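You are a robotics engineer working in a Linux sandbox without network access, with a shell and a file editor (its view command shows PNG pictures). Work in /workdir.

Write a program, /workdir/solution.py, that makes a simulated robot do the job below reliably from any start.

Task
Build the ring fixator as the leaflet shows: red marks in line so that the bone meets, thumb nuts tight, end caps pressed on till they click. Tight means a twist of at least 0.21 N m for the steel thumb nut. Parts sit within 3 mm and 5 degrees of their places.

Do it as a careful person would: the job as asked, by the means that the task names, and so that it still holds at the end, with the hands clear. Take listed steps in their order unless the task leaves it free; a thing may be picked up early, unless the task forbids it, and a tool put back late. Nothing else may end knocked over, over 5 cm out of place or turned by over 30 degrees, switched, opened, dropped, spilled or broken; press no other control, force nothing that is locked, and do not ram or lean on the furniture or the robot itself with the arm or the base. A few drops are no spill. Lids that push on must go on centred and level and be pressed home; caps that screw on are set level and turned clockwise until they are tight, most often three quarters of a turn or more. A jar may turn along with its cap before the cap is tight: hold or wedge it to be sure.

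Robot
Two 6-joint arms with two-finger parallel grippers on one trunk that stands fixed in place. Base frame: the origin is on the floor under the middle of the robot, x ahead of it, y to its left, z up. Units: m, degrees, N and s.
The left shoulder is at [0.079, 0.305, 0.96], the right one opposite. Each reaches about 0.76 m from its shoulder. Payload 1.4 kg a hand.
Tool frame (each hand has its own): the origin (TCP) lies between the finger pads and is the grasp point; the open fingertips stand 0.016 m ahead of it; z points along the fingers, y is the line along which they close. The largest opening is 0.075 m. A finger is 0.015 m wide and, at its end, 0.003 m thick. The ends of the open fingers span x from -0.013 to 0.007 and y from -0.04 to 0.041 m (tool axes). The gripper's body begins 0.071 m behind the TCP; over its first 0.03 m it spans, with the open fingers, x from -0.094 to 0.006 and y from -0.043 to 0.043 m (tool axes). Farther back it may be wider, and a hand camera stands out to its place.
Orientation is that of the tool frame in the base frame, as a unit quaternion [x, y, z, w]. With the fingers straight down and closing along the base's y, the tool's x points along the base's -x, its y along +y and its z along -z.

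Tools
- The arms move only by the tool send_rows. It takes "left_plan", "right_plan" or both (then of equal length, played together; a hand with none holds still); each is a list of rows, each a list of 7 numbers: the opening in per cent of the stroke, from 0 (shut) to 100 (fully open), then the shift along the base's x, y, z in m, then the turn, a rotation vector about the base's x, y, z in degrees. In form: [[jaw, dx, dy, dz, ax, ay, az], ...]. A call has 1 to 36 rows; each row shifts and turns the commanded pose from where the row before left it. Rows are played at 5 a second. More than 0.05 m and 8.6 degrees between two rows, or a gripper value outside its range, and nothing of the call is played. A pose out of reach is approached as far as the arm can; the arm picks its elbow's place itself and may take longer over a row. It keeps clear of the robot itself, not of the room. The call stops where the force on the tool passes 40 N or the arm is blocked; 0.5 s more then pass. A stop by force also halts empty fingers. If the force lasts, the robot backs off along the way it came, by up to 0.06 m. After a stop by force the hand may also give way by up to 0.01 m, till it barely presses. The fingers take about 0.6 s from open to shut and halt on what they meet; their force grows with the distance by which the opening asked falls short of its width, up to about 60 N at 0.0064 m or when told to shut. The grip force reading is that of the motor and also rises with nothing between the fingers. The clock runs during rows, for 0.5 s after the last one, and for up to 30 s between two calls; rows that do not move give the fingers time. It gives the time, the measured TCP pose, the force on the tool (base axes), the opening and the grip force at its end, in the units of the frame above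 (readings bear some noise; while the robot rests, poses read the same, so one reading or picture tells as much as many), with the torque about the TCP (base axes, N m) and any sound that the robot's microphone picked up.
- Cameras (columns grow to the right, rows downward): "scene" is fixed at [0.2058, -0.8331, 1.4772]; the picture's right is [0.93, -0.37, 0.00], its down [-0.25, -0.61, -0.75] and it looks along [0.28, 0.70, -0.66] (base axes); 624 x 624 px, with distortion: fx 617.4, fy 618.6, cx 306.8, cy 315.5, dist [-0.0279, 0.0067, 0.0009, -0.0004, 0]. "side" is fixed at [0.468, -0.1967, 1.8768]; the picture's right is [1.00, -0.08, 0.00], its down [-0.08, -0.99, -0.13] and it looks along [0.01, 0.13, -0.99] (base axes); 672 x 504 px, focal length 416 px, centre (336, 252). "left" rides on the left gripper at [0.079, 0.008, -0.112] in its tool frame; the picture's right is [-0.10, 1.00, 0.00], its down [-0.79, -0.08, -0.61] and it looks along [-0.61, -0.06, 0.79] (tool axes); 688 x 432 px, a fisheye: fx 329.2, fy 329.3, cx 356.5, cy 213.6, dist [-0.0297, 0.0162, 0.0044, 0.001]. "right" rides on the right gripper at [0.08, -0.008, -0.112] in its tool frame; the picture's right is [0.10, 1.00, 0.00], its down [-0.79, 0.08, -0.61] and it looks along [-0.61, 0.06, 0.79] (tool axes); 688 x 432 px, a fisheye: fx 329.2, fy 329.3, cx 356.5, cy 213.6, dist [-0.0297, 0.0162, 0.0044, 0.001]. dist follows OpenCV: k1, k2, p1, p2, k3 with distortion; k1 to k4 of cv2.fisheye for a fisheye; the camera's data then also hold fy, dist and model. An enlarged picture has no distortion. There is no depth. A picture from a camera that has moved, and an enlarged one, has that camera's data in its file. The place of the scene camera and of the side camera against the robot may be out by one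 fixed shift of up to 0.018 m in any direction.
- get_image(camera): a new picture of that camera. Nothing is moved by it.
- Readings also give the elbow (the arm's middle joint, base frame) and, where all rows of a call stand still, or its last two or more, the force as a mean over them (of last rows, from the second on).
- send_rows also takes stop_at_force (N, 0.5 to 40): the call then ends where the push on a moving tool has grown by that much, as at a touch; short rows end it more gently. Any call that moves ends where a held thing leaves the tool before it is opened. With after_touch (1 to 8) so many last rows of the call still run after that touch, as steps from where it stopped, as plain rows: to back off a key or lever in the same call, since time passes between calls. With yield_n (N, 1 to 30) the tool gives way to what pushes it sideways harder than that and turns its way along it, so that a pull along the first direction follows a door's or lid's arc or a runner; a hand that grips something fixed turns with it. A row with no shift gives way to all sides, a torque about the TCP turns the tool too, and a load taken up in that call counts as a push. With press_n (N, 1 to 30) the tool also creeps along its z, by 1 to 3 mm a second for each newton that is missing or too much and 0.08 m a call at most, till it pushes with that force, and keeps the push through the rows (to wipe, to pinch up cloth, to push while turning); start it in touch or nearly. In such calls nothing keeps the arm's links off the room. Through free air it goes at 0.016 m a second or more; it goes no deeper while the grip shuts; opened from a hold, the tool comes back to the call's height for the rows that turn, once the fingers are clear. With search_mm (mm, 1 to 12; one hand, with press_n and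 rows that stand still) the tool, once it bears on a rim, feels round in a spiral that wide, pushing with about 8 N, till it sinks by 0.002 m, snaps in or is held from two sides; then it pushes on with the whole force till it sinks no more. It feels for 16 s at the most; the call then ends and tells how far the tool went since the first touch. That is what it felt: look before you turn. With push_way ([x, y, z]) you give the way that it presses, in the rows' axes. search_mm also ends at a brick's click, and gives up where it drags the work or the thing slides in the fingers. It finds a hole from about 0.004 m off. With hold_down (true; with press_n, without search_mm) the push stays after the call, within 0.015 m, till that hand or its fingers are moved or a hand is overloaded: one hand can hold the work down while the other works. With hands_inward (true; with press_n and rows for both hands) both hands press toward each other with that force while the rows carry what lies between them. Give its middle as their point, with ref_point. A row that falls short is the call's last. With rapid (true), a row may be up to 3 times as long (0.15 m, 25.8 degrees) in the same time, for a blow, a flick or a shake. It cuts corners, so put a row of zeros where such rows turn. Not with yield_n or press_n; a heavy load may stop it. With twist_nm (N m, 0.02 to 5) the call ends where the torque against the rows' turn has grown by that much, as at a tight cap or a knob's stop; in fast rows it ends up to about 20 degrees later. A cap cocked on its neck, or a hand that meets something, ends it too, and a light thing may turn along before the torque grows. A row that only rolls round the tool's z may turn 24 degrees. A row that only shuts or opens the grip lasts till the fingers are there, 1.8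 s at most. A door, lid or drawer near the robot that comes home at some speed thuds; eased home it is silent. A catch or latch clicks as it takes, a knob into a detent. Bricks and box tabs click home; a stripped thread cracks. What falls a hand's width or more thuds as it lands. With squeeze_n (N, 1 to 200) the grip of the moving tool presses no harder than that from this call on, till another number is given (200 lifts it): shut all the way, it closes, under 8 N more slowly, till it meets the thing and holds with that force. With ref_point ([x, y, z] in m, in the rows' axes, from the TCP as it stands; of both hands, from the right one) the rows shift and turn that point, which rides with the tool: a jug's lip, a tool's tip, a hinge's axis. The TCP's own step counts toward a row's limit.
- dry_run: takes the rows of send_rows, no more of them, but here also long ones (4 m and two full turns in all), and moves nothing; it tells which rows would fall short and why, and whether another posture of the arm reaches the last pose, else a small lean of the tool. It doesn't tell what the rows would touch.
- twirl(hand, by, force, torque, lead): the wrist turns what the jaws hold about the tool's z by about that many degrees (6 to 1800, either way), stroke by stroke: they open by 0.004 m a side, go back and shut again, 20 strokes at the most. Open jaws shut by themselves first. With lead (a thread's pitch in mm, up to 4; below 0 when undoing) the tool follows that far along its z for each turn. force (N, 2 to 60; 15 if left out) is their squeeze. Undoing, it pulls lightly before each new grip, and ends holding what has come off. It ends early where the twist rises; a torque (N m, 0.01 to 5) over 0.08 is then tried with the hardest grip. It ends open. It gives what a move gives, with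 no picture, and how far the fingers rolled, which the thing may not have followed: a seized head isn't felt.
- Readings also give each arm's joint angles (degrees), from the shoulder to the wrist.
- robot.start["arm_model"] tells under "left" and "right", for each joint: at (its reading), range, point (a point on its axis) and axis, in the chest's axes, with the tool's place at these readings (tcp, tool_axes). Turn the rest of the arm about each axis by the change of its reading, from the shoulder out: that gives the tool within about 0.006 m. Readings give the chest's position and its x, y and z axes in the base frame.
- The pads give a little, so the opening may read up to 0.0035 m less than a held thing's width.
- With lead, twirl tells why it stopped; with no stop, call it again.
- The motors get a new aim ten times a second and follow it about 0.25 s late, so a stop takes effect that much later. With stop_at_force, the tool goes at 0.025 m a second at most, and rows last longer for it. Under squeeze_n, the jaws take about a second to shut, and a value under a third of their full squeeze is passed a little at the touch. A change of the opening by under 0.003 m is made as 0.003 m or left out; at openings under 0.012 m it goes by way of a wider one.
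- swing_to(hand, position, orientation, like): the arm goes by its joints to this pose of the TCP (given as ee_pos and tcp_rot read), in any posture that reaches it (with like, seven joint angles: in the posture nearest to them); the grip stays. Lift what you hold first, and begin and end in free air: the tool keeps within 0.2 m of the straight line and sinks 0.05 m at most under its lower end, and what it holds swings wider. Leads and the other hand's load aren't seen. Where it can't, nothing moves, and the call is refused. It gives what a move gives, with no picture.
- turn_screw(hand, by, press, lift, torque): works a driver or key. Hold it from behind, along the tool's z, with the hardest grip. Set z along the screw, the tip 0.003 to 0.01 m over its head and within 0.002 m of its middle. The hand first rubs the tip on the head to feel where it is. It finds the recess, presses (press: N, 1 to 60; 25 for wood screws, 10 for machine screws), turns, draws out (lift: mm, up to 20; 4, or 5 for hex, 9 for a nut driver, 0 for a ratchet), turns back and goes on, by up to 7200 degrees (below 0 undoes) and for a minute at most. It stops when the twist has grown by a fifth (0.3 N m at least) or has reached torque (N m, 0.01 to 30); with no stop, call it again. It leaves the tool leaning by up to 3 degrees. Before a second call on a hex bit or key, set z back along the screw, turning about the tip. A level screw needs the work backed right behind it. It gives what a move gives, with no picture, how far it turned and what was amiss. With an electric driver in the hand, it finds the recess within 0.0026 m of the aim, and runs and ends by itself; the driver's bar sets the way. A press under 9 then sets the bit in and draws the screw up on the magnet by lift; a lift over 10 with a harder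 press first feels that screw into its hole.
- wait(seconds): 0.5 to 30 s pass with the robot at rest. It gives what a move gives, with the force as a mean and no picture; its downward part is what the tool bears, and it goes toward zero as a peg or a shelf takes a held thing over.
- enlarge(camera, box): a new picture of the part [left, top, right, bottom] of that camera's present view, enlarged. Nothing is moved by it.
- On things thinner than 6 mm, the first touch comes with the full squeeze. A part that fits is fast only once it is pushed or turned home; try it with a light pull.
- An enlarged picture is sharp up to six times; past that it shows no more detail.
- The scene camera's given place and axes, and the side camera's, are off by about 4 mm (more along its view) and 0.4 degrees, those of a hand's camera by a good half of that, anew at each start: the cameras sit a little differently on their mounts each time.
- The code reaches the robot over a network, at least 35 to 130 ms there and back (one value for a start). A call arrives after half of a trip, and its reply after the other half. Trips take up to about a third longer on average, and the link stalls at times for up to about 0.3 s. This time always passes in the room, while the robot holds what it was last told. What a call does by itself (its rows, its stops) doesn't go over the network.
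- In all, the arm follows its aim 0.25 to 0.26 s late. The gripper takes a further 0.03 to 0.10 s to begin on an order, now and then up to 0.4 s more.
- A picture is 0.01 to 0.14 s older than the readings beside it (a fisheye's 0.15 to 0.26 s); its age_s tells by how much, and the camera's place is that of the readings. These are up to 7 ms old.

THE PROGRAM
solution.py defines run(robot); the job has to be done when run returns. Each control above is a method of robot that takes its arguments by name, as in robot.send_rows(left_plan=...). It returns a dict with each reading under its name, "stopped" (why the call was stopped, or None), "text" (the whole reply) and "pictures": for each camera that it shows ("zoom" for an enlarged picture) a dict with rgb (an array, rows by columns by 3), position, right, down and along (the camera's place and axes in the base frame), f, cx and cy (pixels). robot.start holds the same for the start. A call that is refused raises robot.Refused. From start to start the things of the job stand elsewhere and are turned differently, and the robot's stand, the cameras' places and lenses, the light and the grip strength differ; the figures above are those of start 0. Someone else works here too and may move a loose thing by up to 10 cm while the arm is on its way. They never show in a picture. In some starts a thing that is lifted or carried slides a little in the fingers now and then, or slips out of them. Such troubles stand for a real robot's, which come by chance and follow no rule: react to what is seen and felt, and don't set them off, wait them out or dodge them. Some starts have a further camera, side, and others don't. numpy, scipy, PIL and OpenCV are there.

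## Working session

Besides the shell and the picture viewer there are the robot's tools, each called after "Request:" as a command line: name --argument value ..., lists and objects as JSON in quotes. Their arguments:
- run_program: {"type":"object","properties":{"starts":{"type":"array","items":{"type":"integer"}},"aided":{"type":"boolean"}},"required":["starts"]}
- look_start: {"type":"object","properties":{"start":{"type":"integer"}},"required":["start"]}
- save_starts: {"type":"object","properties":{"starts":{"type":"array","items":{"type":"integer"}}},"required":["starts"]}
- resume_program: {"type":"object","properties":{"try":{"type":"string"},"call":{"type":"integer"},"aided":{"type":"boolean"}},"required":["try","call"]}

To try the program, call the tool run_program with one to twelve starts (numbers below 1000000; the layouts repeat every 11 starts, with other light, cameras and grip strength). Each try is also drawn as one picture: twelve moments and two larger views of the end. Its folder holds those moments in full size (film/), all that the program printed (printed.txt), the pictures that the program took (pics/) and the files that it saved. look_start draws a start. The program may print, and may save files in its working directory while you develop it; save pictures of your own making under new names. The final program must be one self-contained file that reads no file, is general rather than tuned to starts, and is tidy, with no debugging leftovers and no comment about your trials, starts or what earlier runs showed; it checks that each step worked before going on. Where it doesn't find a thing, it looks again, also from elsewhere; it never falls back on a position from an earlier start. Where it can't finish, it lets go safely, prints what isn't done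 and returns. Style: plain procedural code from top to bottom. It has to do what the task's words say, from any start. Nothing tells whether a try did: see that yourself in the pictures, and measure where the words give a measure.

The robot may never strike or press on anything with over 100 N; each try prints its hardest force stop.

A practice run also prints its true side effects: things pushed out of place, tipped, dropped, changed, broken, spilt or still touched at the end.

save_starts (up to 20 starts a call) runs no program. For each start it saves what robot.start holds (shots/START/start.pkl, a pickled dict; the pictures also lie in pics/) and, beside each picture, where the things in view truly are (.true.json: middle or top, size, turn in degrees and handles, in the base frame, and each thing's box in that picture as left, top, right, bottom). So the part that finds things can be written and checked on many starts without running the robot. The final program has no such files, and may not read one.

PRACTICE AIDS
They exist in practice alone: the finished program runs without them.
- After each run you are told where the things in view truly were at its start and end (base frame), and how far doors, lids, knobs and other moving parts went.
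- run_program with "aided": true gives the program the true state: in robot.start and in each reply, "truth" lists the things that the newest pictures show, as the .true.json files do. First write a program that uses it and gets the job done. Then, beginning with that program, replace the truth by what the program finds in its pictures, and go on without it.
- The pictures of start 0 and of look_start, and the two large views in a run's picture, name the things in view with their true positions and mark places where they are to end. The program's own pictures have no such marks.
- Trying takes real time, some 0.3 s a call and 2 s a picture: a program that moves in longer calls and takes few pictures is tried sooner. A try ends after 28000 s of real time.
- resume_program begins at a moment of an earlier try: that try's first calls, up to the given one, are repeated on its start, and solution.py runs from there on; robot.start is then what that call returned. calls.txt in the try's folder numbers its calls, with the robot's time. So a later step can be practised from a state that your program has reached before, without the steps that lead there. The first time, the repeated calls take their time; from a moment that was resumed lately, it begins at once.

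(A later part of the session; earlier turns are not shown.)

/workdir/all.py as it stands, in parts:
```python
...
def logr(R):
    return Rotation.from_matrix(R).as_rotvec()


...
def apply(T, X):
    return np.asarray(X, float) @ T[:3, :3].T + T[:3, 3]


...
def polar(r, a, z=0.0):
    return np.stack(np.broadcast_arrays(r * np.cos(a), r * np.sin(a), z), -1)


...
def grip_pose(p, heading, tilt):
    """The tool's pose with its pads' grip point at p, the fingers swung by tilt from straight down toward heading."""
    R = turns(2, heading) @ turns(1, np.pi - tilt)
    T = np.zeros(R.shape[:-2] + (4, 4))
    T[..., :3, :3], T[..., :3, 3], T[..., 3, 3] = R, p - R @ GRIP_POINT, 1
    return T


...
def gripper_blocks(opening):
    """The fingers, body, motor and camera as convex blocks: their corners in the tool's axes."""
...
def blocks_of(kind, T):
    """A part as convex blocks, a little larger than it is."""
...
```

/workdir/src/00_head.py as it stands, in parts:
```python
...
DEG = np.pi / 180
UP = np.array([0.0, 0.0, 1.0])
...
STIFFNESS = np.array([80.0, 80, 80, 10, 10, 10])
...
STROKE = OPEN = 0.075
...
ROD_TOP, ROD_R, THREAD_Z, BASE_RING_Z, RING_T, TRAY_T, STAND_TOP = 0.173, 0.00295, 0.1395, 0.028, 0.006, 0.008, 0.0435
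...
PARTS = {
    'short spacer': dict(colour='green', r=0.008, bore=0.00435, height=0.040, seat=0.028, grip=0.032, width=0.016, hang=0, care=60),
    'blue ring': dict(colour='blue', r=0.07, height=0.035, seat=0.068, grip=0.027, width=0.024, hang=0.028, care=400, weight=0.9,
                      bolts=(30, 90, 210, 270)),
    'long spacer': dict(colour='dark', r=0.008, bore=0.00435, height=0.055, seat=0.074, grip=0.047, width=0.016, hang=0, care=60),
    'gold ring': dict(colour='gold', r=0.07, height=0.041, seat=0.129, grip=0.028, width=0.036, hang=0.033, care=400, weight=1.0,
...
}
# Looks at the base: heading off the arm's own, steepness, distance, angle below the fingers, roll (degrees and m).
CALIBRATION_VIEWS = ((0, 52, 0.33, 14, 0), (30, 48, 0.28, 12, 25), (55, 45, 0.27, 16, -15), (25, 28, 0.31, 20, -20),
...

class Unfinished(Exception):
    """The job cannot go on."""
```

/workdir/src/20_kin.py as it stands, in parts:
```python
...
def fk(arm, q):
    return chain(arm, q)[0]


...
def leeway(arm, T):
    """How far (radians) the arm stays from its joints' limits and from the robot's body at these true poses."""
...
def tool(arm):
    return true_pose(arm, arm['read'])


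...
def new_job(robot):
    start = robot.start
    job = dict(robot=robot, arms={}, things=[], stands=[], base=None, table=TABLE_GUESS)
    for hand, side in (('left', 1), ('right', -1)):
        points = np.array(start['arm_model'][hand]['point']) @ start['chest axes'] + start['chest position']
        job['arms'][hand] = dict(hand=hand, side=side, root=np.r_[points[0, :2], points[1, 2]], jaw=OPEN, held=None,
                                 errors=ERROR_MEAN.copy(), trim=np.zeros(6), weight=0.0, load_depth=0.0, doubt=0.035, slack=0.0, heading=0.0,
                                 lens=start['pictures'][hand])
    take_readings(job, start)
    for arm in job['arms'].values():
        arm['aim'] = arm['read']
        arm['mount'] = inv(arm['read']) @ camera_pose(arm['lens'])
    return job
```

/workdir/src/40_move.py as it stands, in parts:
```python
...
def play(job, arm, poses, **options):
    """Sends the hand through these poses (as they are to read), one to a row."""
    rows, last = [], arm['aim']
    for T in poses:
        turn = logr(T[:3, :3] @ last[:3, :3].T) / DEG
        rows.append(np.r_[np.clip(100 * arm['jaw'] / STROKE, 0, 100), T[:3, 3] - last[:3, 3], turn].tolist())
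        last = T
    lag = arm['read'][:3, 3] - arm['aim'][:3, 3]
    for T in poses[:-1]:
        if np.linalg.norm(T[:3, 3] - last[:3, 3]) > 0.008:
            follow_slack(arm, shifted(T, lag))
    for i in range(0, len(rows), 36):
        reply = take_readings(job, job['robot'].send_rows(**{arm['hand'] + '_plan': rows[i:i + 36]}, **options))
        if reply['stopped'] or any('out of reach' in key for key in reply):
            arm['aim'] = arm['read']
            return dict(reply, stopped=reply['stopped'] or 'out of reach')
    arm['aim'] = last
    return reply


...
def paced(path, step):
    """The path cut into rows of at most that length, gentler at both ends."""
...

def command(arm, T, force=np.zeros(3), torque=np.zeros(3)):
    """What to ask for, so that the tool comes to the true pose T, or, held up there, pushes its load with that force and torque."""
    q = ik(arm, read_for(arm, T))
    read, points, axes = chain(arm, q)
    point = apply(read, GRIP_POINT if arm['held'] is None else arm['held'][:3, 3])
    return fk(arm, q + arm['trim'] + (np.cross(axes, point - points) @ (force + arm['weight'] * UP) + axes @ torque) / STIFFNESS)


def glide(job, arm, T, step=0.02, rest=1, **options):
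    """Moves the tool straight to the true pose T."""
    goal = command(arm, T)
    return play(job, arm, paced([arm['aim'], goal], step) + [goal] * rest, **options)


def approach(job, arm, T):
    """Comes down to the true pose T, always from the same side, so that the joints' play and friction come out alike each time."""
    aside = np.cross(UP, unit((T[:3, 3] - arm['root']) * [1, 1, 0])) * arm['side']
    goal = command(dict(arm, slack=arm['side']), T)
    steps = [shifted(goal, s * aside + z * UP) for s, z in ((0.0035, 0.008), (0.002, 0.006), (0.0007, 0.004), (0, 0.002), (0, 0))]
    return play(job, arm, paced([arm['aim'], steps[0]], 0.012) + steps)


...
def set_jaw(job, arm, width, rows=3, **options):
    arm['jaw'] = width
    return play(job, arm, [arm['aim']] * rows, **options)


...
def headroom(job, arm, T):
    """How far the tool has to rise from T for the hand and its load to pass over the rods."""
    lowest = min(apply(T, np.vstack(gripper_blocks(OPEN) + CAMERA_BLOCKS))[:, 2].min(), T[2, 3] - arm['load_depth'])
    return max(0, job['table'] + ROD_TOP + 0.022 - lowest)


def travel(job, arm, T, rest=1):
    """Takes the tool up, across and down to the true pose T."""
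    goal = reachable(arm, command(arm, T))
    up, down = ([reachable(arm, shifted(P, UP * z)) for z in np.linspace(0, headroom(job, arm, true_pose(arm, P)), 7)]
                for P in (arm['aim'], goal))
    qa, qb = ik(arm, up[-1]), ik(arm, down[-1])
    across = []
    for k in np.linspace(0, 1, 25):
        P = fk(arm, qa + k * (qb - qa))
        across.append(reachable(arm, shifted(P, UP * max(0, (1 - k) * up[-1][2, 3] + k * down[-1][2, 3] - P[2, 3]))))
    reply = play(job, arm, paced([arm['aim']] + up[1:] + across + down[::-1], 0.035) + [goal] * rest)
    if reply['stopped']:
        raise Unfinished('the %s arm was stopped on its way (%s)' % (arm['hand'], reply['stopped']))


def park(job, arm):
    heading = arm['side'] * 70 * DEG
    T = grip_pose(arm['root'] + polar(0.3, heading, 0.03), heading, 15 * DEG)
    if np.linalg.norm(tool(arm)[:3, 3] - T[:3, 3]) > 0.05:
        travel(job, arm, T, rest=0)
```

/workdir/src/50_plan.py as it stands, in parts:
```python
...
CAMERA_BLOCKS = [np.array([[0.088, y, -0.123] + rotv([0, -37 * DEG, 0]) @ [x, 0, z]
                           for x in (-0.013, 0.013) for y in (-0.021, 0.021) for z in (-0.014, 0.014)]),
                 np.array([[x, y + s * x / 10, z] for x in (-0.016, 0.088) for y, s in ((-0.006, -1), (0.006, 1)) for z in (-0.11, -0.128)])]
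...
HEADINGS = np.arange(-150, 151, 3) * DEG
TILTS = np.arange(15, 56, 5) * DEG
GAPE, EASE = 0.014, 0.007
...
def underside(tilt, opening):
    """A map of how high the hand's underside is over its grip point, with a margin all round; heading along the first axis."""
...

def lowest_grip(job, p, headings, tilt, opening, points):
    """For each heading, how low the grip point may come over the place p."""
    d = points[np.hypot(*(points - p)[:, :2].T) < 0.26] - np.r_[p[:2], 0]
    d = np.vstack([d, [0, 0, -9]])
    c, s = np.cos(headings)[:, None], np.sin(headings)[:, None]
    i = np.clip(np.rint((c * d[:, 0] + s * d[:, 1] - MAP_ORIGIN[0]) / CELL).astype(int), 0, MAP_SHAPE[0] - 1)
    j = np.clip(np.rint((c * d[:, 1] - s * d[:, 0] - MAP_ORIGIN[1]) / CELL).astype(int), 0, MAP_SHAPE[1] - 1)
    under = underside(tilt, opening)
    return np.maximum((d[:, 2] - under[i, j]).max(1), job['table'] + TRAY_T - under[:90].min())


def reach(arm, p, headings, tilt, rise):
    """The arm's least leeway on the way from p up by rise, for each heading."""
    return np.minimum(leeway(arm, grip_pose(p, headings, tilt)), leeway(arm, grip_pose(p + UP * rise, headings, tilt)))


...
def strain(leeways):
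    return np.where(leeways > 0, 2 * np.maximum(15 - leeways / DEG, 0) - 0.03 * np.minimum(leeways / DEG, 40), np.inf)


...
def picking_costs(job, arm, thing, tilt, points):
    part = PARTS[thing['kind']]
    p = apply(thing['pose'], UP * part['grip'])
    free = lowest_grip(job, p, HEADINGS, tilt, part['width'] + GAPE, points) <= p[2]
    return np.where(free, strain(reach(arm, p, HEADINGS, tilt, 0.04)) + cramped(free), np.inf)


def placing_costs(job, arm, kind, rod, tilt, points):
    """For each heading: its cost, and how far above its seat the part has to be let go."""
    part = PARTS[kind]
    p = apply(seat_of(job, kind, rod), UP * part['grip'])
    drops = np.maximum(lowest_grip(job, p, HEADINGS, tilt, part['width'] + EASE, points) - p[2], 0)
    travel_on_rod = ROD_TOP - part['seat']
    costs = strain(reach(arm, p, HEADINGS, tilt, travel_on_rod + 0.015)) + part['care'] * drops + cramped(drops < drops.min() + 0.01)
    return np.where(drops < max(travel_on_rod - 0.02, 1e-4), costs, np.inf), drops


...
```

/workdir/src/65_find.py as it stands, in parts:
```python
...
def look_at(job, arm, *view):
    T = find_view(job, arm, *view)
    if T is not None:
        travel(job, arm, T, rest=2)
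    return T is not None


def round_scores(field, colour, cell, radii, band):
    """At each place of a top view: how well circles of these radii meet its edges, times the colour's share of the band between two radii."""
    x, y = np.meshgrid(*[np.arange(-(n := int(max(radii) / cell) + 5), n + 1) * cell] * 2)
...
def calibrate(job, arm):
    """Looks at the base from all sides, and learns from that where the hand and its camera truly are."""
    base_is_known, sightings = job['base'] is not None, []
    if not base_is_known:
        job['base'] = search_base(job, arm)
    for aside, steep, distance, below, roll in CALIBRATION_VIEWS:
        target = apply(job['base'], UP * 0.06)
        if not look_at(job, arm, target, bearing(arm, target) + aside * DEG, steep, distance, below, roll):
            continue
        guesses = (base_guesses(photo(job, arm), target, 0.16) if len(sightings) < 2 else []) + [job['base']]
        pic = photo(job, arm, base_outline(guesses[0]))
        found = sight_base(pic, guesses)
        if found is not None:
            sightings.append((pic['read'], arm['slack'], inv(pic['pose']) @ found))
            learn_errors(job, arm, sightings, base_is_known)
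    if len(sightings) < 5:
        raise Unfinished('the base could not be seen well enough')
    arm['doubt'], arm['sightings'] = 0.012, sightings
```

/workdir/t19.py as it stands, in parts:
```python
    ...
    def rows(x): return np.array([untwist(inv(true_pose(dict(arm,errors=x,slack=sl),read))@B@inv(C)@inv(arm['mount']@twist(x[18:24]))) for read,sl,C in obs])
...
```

```bash
cd /workdir; python3 - <<'EOF'
def sub(p, old, new, n=1):
    s=open(p).read(); assert s.count(old)>=1,(p,old); open(p,'w').write(s.replace(old,new) if n==0 else s.replace(old,new,n))
sub('src/00_head.py','''class Unfinished(Exception):
    """The job cannot go on."""
''','''class Mishap(Exception):
    """A step went wrong, but may be tried again."""


class Unfinished(Exception):
    """The job cannot go on."""
''')
sub('src/00_head.py',"# Looks at the base:",'''# Twists (N m): a thumb nut has come to its seat; it is surely tight; it is aimed for.
SEATED_NM, TIGHT_NM, AIM_NM = 0.11, 0.25, 0.3
# Looks at the base:''')
sub('src/20_kin.py',"things=[], stands=[], base=None","things=[], stands=[], used=[], base=None")
sub('src/20_kin.py',"jaw=OPEN, held=None,","jaw=OPEN, held=None, load=None,")
sub('src/20_kin.py',"weight=0.0, load_depth=0.0, doubt","doubt")
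sub('src/40_move.py','''        turn = logr(T[:3, :3] @ last[:3, :3].T) / DEG
        rows.append(np.r_[np.clip(100 * arm['jaw'] / STROKE, 0, 100), T[:3, 3] - last[:3, 3], turn].tolist())
        last = T
''','''        shift, turn = T[:3, 3] - last[:3, 3], logr(T[:3, :3] @ last[:3, :3].T) / DEG
        n = 1 + int(max(np.linalg.norm(shift) / 0.048, np.linalg.norm(turn) / 8.4))
        rows += [np.r_[np.clip(100 * arm['jaw'] / STROKE, 0, 100), shift / n, turn / n].tolist()] * n
        last = T
''')
sub('src/40_move.py','''        if reply['stopped'] or any('out of reach' in key for key in reply):
            arm['aim'] = arm['read']
            return dict(reply, stopped=reply['stopped'] or 'out of reach')
    arm['aim'] = last
    return reply
''','''        arm['heard'] += str(reply.get('heard', ''))
        stopped = reply['stopped'] or any('out of reach' in key for key in reply) and 'out of reach'
        arm['aim'] = arm['read'] if stopped else last
        if arm['load'] is not None and arm['opening'] < PARTS[arm['load']['kind']]['width'] / 3:
            arm.update(held=None, load=None)
            raise Mishap('the part has slipped out of the fingers')
        if stopped:
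            raise Mishap('the %s arm was stopped (%s)' % (arm['hand'], stopped))
''')
sub('src/20_kin.py',"slack=0.0, heading=0.0,","slack=0.0, heading=0.0, heard='',")
sub('src/40_move.py','''    return fk(arm, q + arm['trim'] + (np.cross(axes, point - points) @ (force + arm['weight'] * UP) + axes @ torque) / STIFFNESS)''',
'''    weight = 0 if arm['load'] is None else PARTS[arm['load']['kind']].get('weight', 0.1)
    return fk(arm, q + arm['trim'] + np.cross(axes, point - points) @ (force + weight * UP) / STIFFNESS)''')
sub('src/40_move.py',"def command(arm, T, force=np.zeros(3), torque=np.zeros(3)):","def command(arm, T, force=np.zeros(3)):")
sub('src/40_move.py',"with that force and torque.","with that force.")
sub('src/40_move.py',"def glide(job, arm, T, step=0.02, rest=1, **options):","def glide(job, arm, T, step=0.02, rest=1):")
sub('src/40_move.py',"    return play(job, arm, paced([arm['aim'], goal], step) + [goal] * rest, **options)","    play(job, arm, paced([arm['aim'], goal], step) + [goal] * rest)")
sub('src/40_move.py',"    return play(job, arm, paced([arm['aim'], steps[0]], 0.012) + steps)","    play(job, arm, paced([arm['aim'], steps[0]], 0.012) + steps)")
sub('src/40_move.py',"    return play(job, arm, [arm['aim']] * rows, **options)","    play(job, arm, [arm['aim']] * rows, **options)")
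sub('src/40_move.py','''    lowest = min(apply(T, np.vstack(gripper_blocks(OPEN) + CAMERA_BLOCKS))[:, 2].min(), T[2, 3] - arm['load_depth'])
    return max(0, job['table'] + ROD_TOP + 0.022 - lowest)


def travel(job, arm, T, rest=1):
    """Takes the tool up, across and down to the true pose T."""
''','''    load = [] if arm['load'] is None else blocks_of(arm['load']['kind'], arm['held'])
    return max(0, job['table'] + ROD_TOP + 0.022 - apply(T, np.vstack(gripper_blocks(OPEN) + CAMERA_BLOCKS + load))[:, 2].min())


def go_over(job, arm, T, rest):
    """Takes the tool up, across and down to the true pose T."""
''')
s=open('src/40_move.py').read(); a=s.index("    reply = play(job, arm, paced([arm['aim']] + up[1:]")
s=s[:a]+'''    play(job, arm, paced([arm['aim']] + up[1:] + across + down[::-1], 0.035) + [goal] * rest)


def park(job, arm):
    heading = arm['side'] * 70 * DEG
    T = grip_pose(arm['root'] + polar(0.3, heading, 0.03), heading, 15 * DEG)
    if np.linalg.norm(tool(arm)[:3, 3] - T[:3, 3]) > 0.05:
        go_over(job, arm, T, 0)


def travel(job, arm, T, rest=2):
    """Goes over to T once the other arm is out of the way."""
    park(job, job['arms']['left' if arm['hand'] == 'right' else 'right'])
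    go_over(job, arm, T, rest)
'''
open('src/40_move.py','w').write(s)
sub('src/65_find.py','''    if T is not None:
        travel(job, arm, T, rest=2)
    return T is not None
''','''    try:
        if T is not None:
            travel(job, arm, T)
    except Mishap:
        return False
    return T is not None
''')
sub('src/65_find.py',"    arm['doubt'], arm['sightings'] = 0.012, sightings","    arm['doubt'] = 0.012")
sub('src/50_plan.py',"TILTS = np.arange(15, 56, 5) * DEG","TILTS = np.arange(15, 66, 5) * DEG")
sub('src/50_plan.py',"def lowest_grip(job, p, headings, tilt, opening, points):\n    \"\"\"For each heading, how low the grip point may come over the place p.\"\"\"",
 "def lowest_grip(p, tilt, opening, points, floor):\n    \"\"\"For each heading, how low the grip point may come over the place p.\"\"\"")
sub('src/50_plan.py',"c, s = np.cos(headings)[:, None], np.sin(headings)[:, None]","c, s = np.cos(HEADINGS)[:, None], np.sin(HEADINGS)[:, None]")
sub('src/50_plan.py',"job['table'] + TRAY_T - under[:90].min())","floor - under[:90].min())")
sub('src/50_plan.py','''def reach(arm, p, headings, tilt, rise):
    """The arm's least leeway on the way from p up by rise, for each heading."""
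    return np.minimum(leeway(arm, grip_pose(p, headings, tilt)), leeway(arm, grip_pose(p + UP * rise, headings, tilt)))
''','''def reach(arm, p, tilt, rise):
    """The arm's least leeway on the way from p up by rise, for each heading."""
    return np.minimum(leeway(arm, grip_pose(p, HEADINGS, tilt)), leeway(arm, grip_pose(p + UP * rise, HEADINGS, tilt)))
''')
sub('src/50_plan.py','''    return np.where(leeways > 0, 2 * np.maximum(15 - leeways / DEG, 0) - 0.03 * np.minimum(leeways / DEG, 40), np.inf)''',
'''    """A cost for each heading: for joints near their limits, and for a hand that comes from behind."""
    costs = 2 * np.maximum(15 - leeways / DEG, 0) - 0.03 * np.minimum(leeways / DEG, 40) + 0.2 * np.maximum(np.abs(HEADINGS) / DEG - 100, 0)
    return np.where(leeways > 0, costs, np.inf)''')
sub('src/50_plan.py',"lowest_grip(job, p, HEADINGS, tilt, part['width'] + GAPE, points) <= p[2]","lowest_grip(p, tilt, part['width'] + GAPE, points, job['table'] + TRAY_T) <= p[2]")
sub('src/50_plan.py',"reach(arm, p, HEADINGS, tilt, 0.04)","reach(arm, p, tilt, 0.04)")
sub('src/50_plan.py',"lowest_grip(job, p, HEADINGS, tilt, part['width'] + EASE, points) - p[2]","lowest_grip(p, tilt, part['width'] + EASE, points, job['table']) - p[2]")
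sub('src/50_plan.py',"reach(arm, p, HEADINGS, tilt, travel_on_rod + 0.015)","reach(arm, p, tilt, travel_on_rod + 0.015)")
EOF
cat t9.py; python3 - <<'EOF'
from d import *
for tilt in (15,35,55,65):
    u=underside(tilt*DEG,0.03); print(tilt,u.min(),u[:90].min(), u[:115].min())
EOF
```

```text
from d import *
import sys
for s in map(int,sys.argv[1:]):
    job=truth_job(s); B=job['base']; print('L',s,B[:2,3],len(job['things'])); t0=time.time()
    for kind,part in PARTS.items():
        line=''
        for rod in ([None] if 'ring' in kind else range(3)):
            L=[t for t in job['things'] if t['kind']==kind and not t['placed']]
            w=choose(job,L,rod)
            if w is None: line+=' | ---- RELAY ---------------------'; th=L[0]
            else: th=w['thing']; line+=' | %s t%2d %4d>%4d c %4.1f drop %3d'%(w['arm']['hand'][0],round(w['tilt']/DEG),round(w['pick']/DEG),round(w['place']/DEG),w['cost'],w['drop']*1000)
            th['placed']=True; th['pose']=seat_of(job,kind,rod)
        print('  %-12s'%kind,line)
    print('  %.1fs'%(time.time()-t0))
15 -0.011379167283213996 0.08237750347149271 0.045398186984672045
35 -0.011795044496974964 0.03758472823518861 0.014315525463824473
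55 -0.01303526258887844 -0.01303526258887844 -0.01303526258887844
65 -0.04284816231192178 -0.04284816231192178 -0.04284816231192178
```

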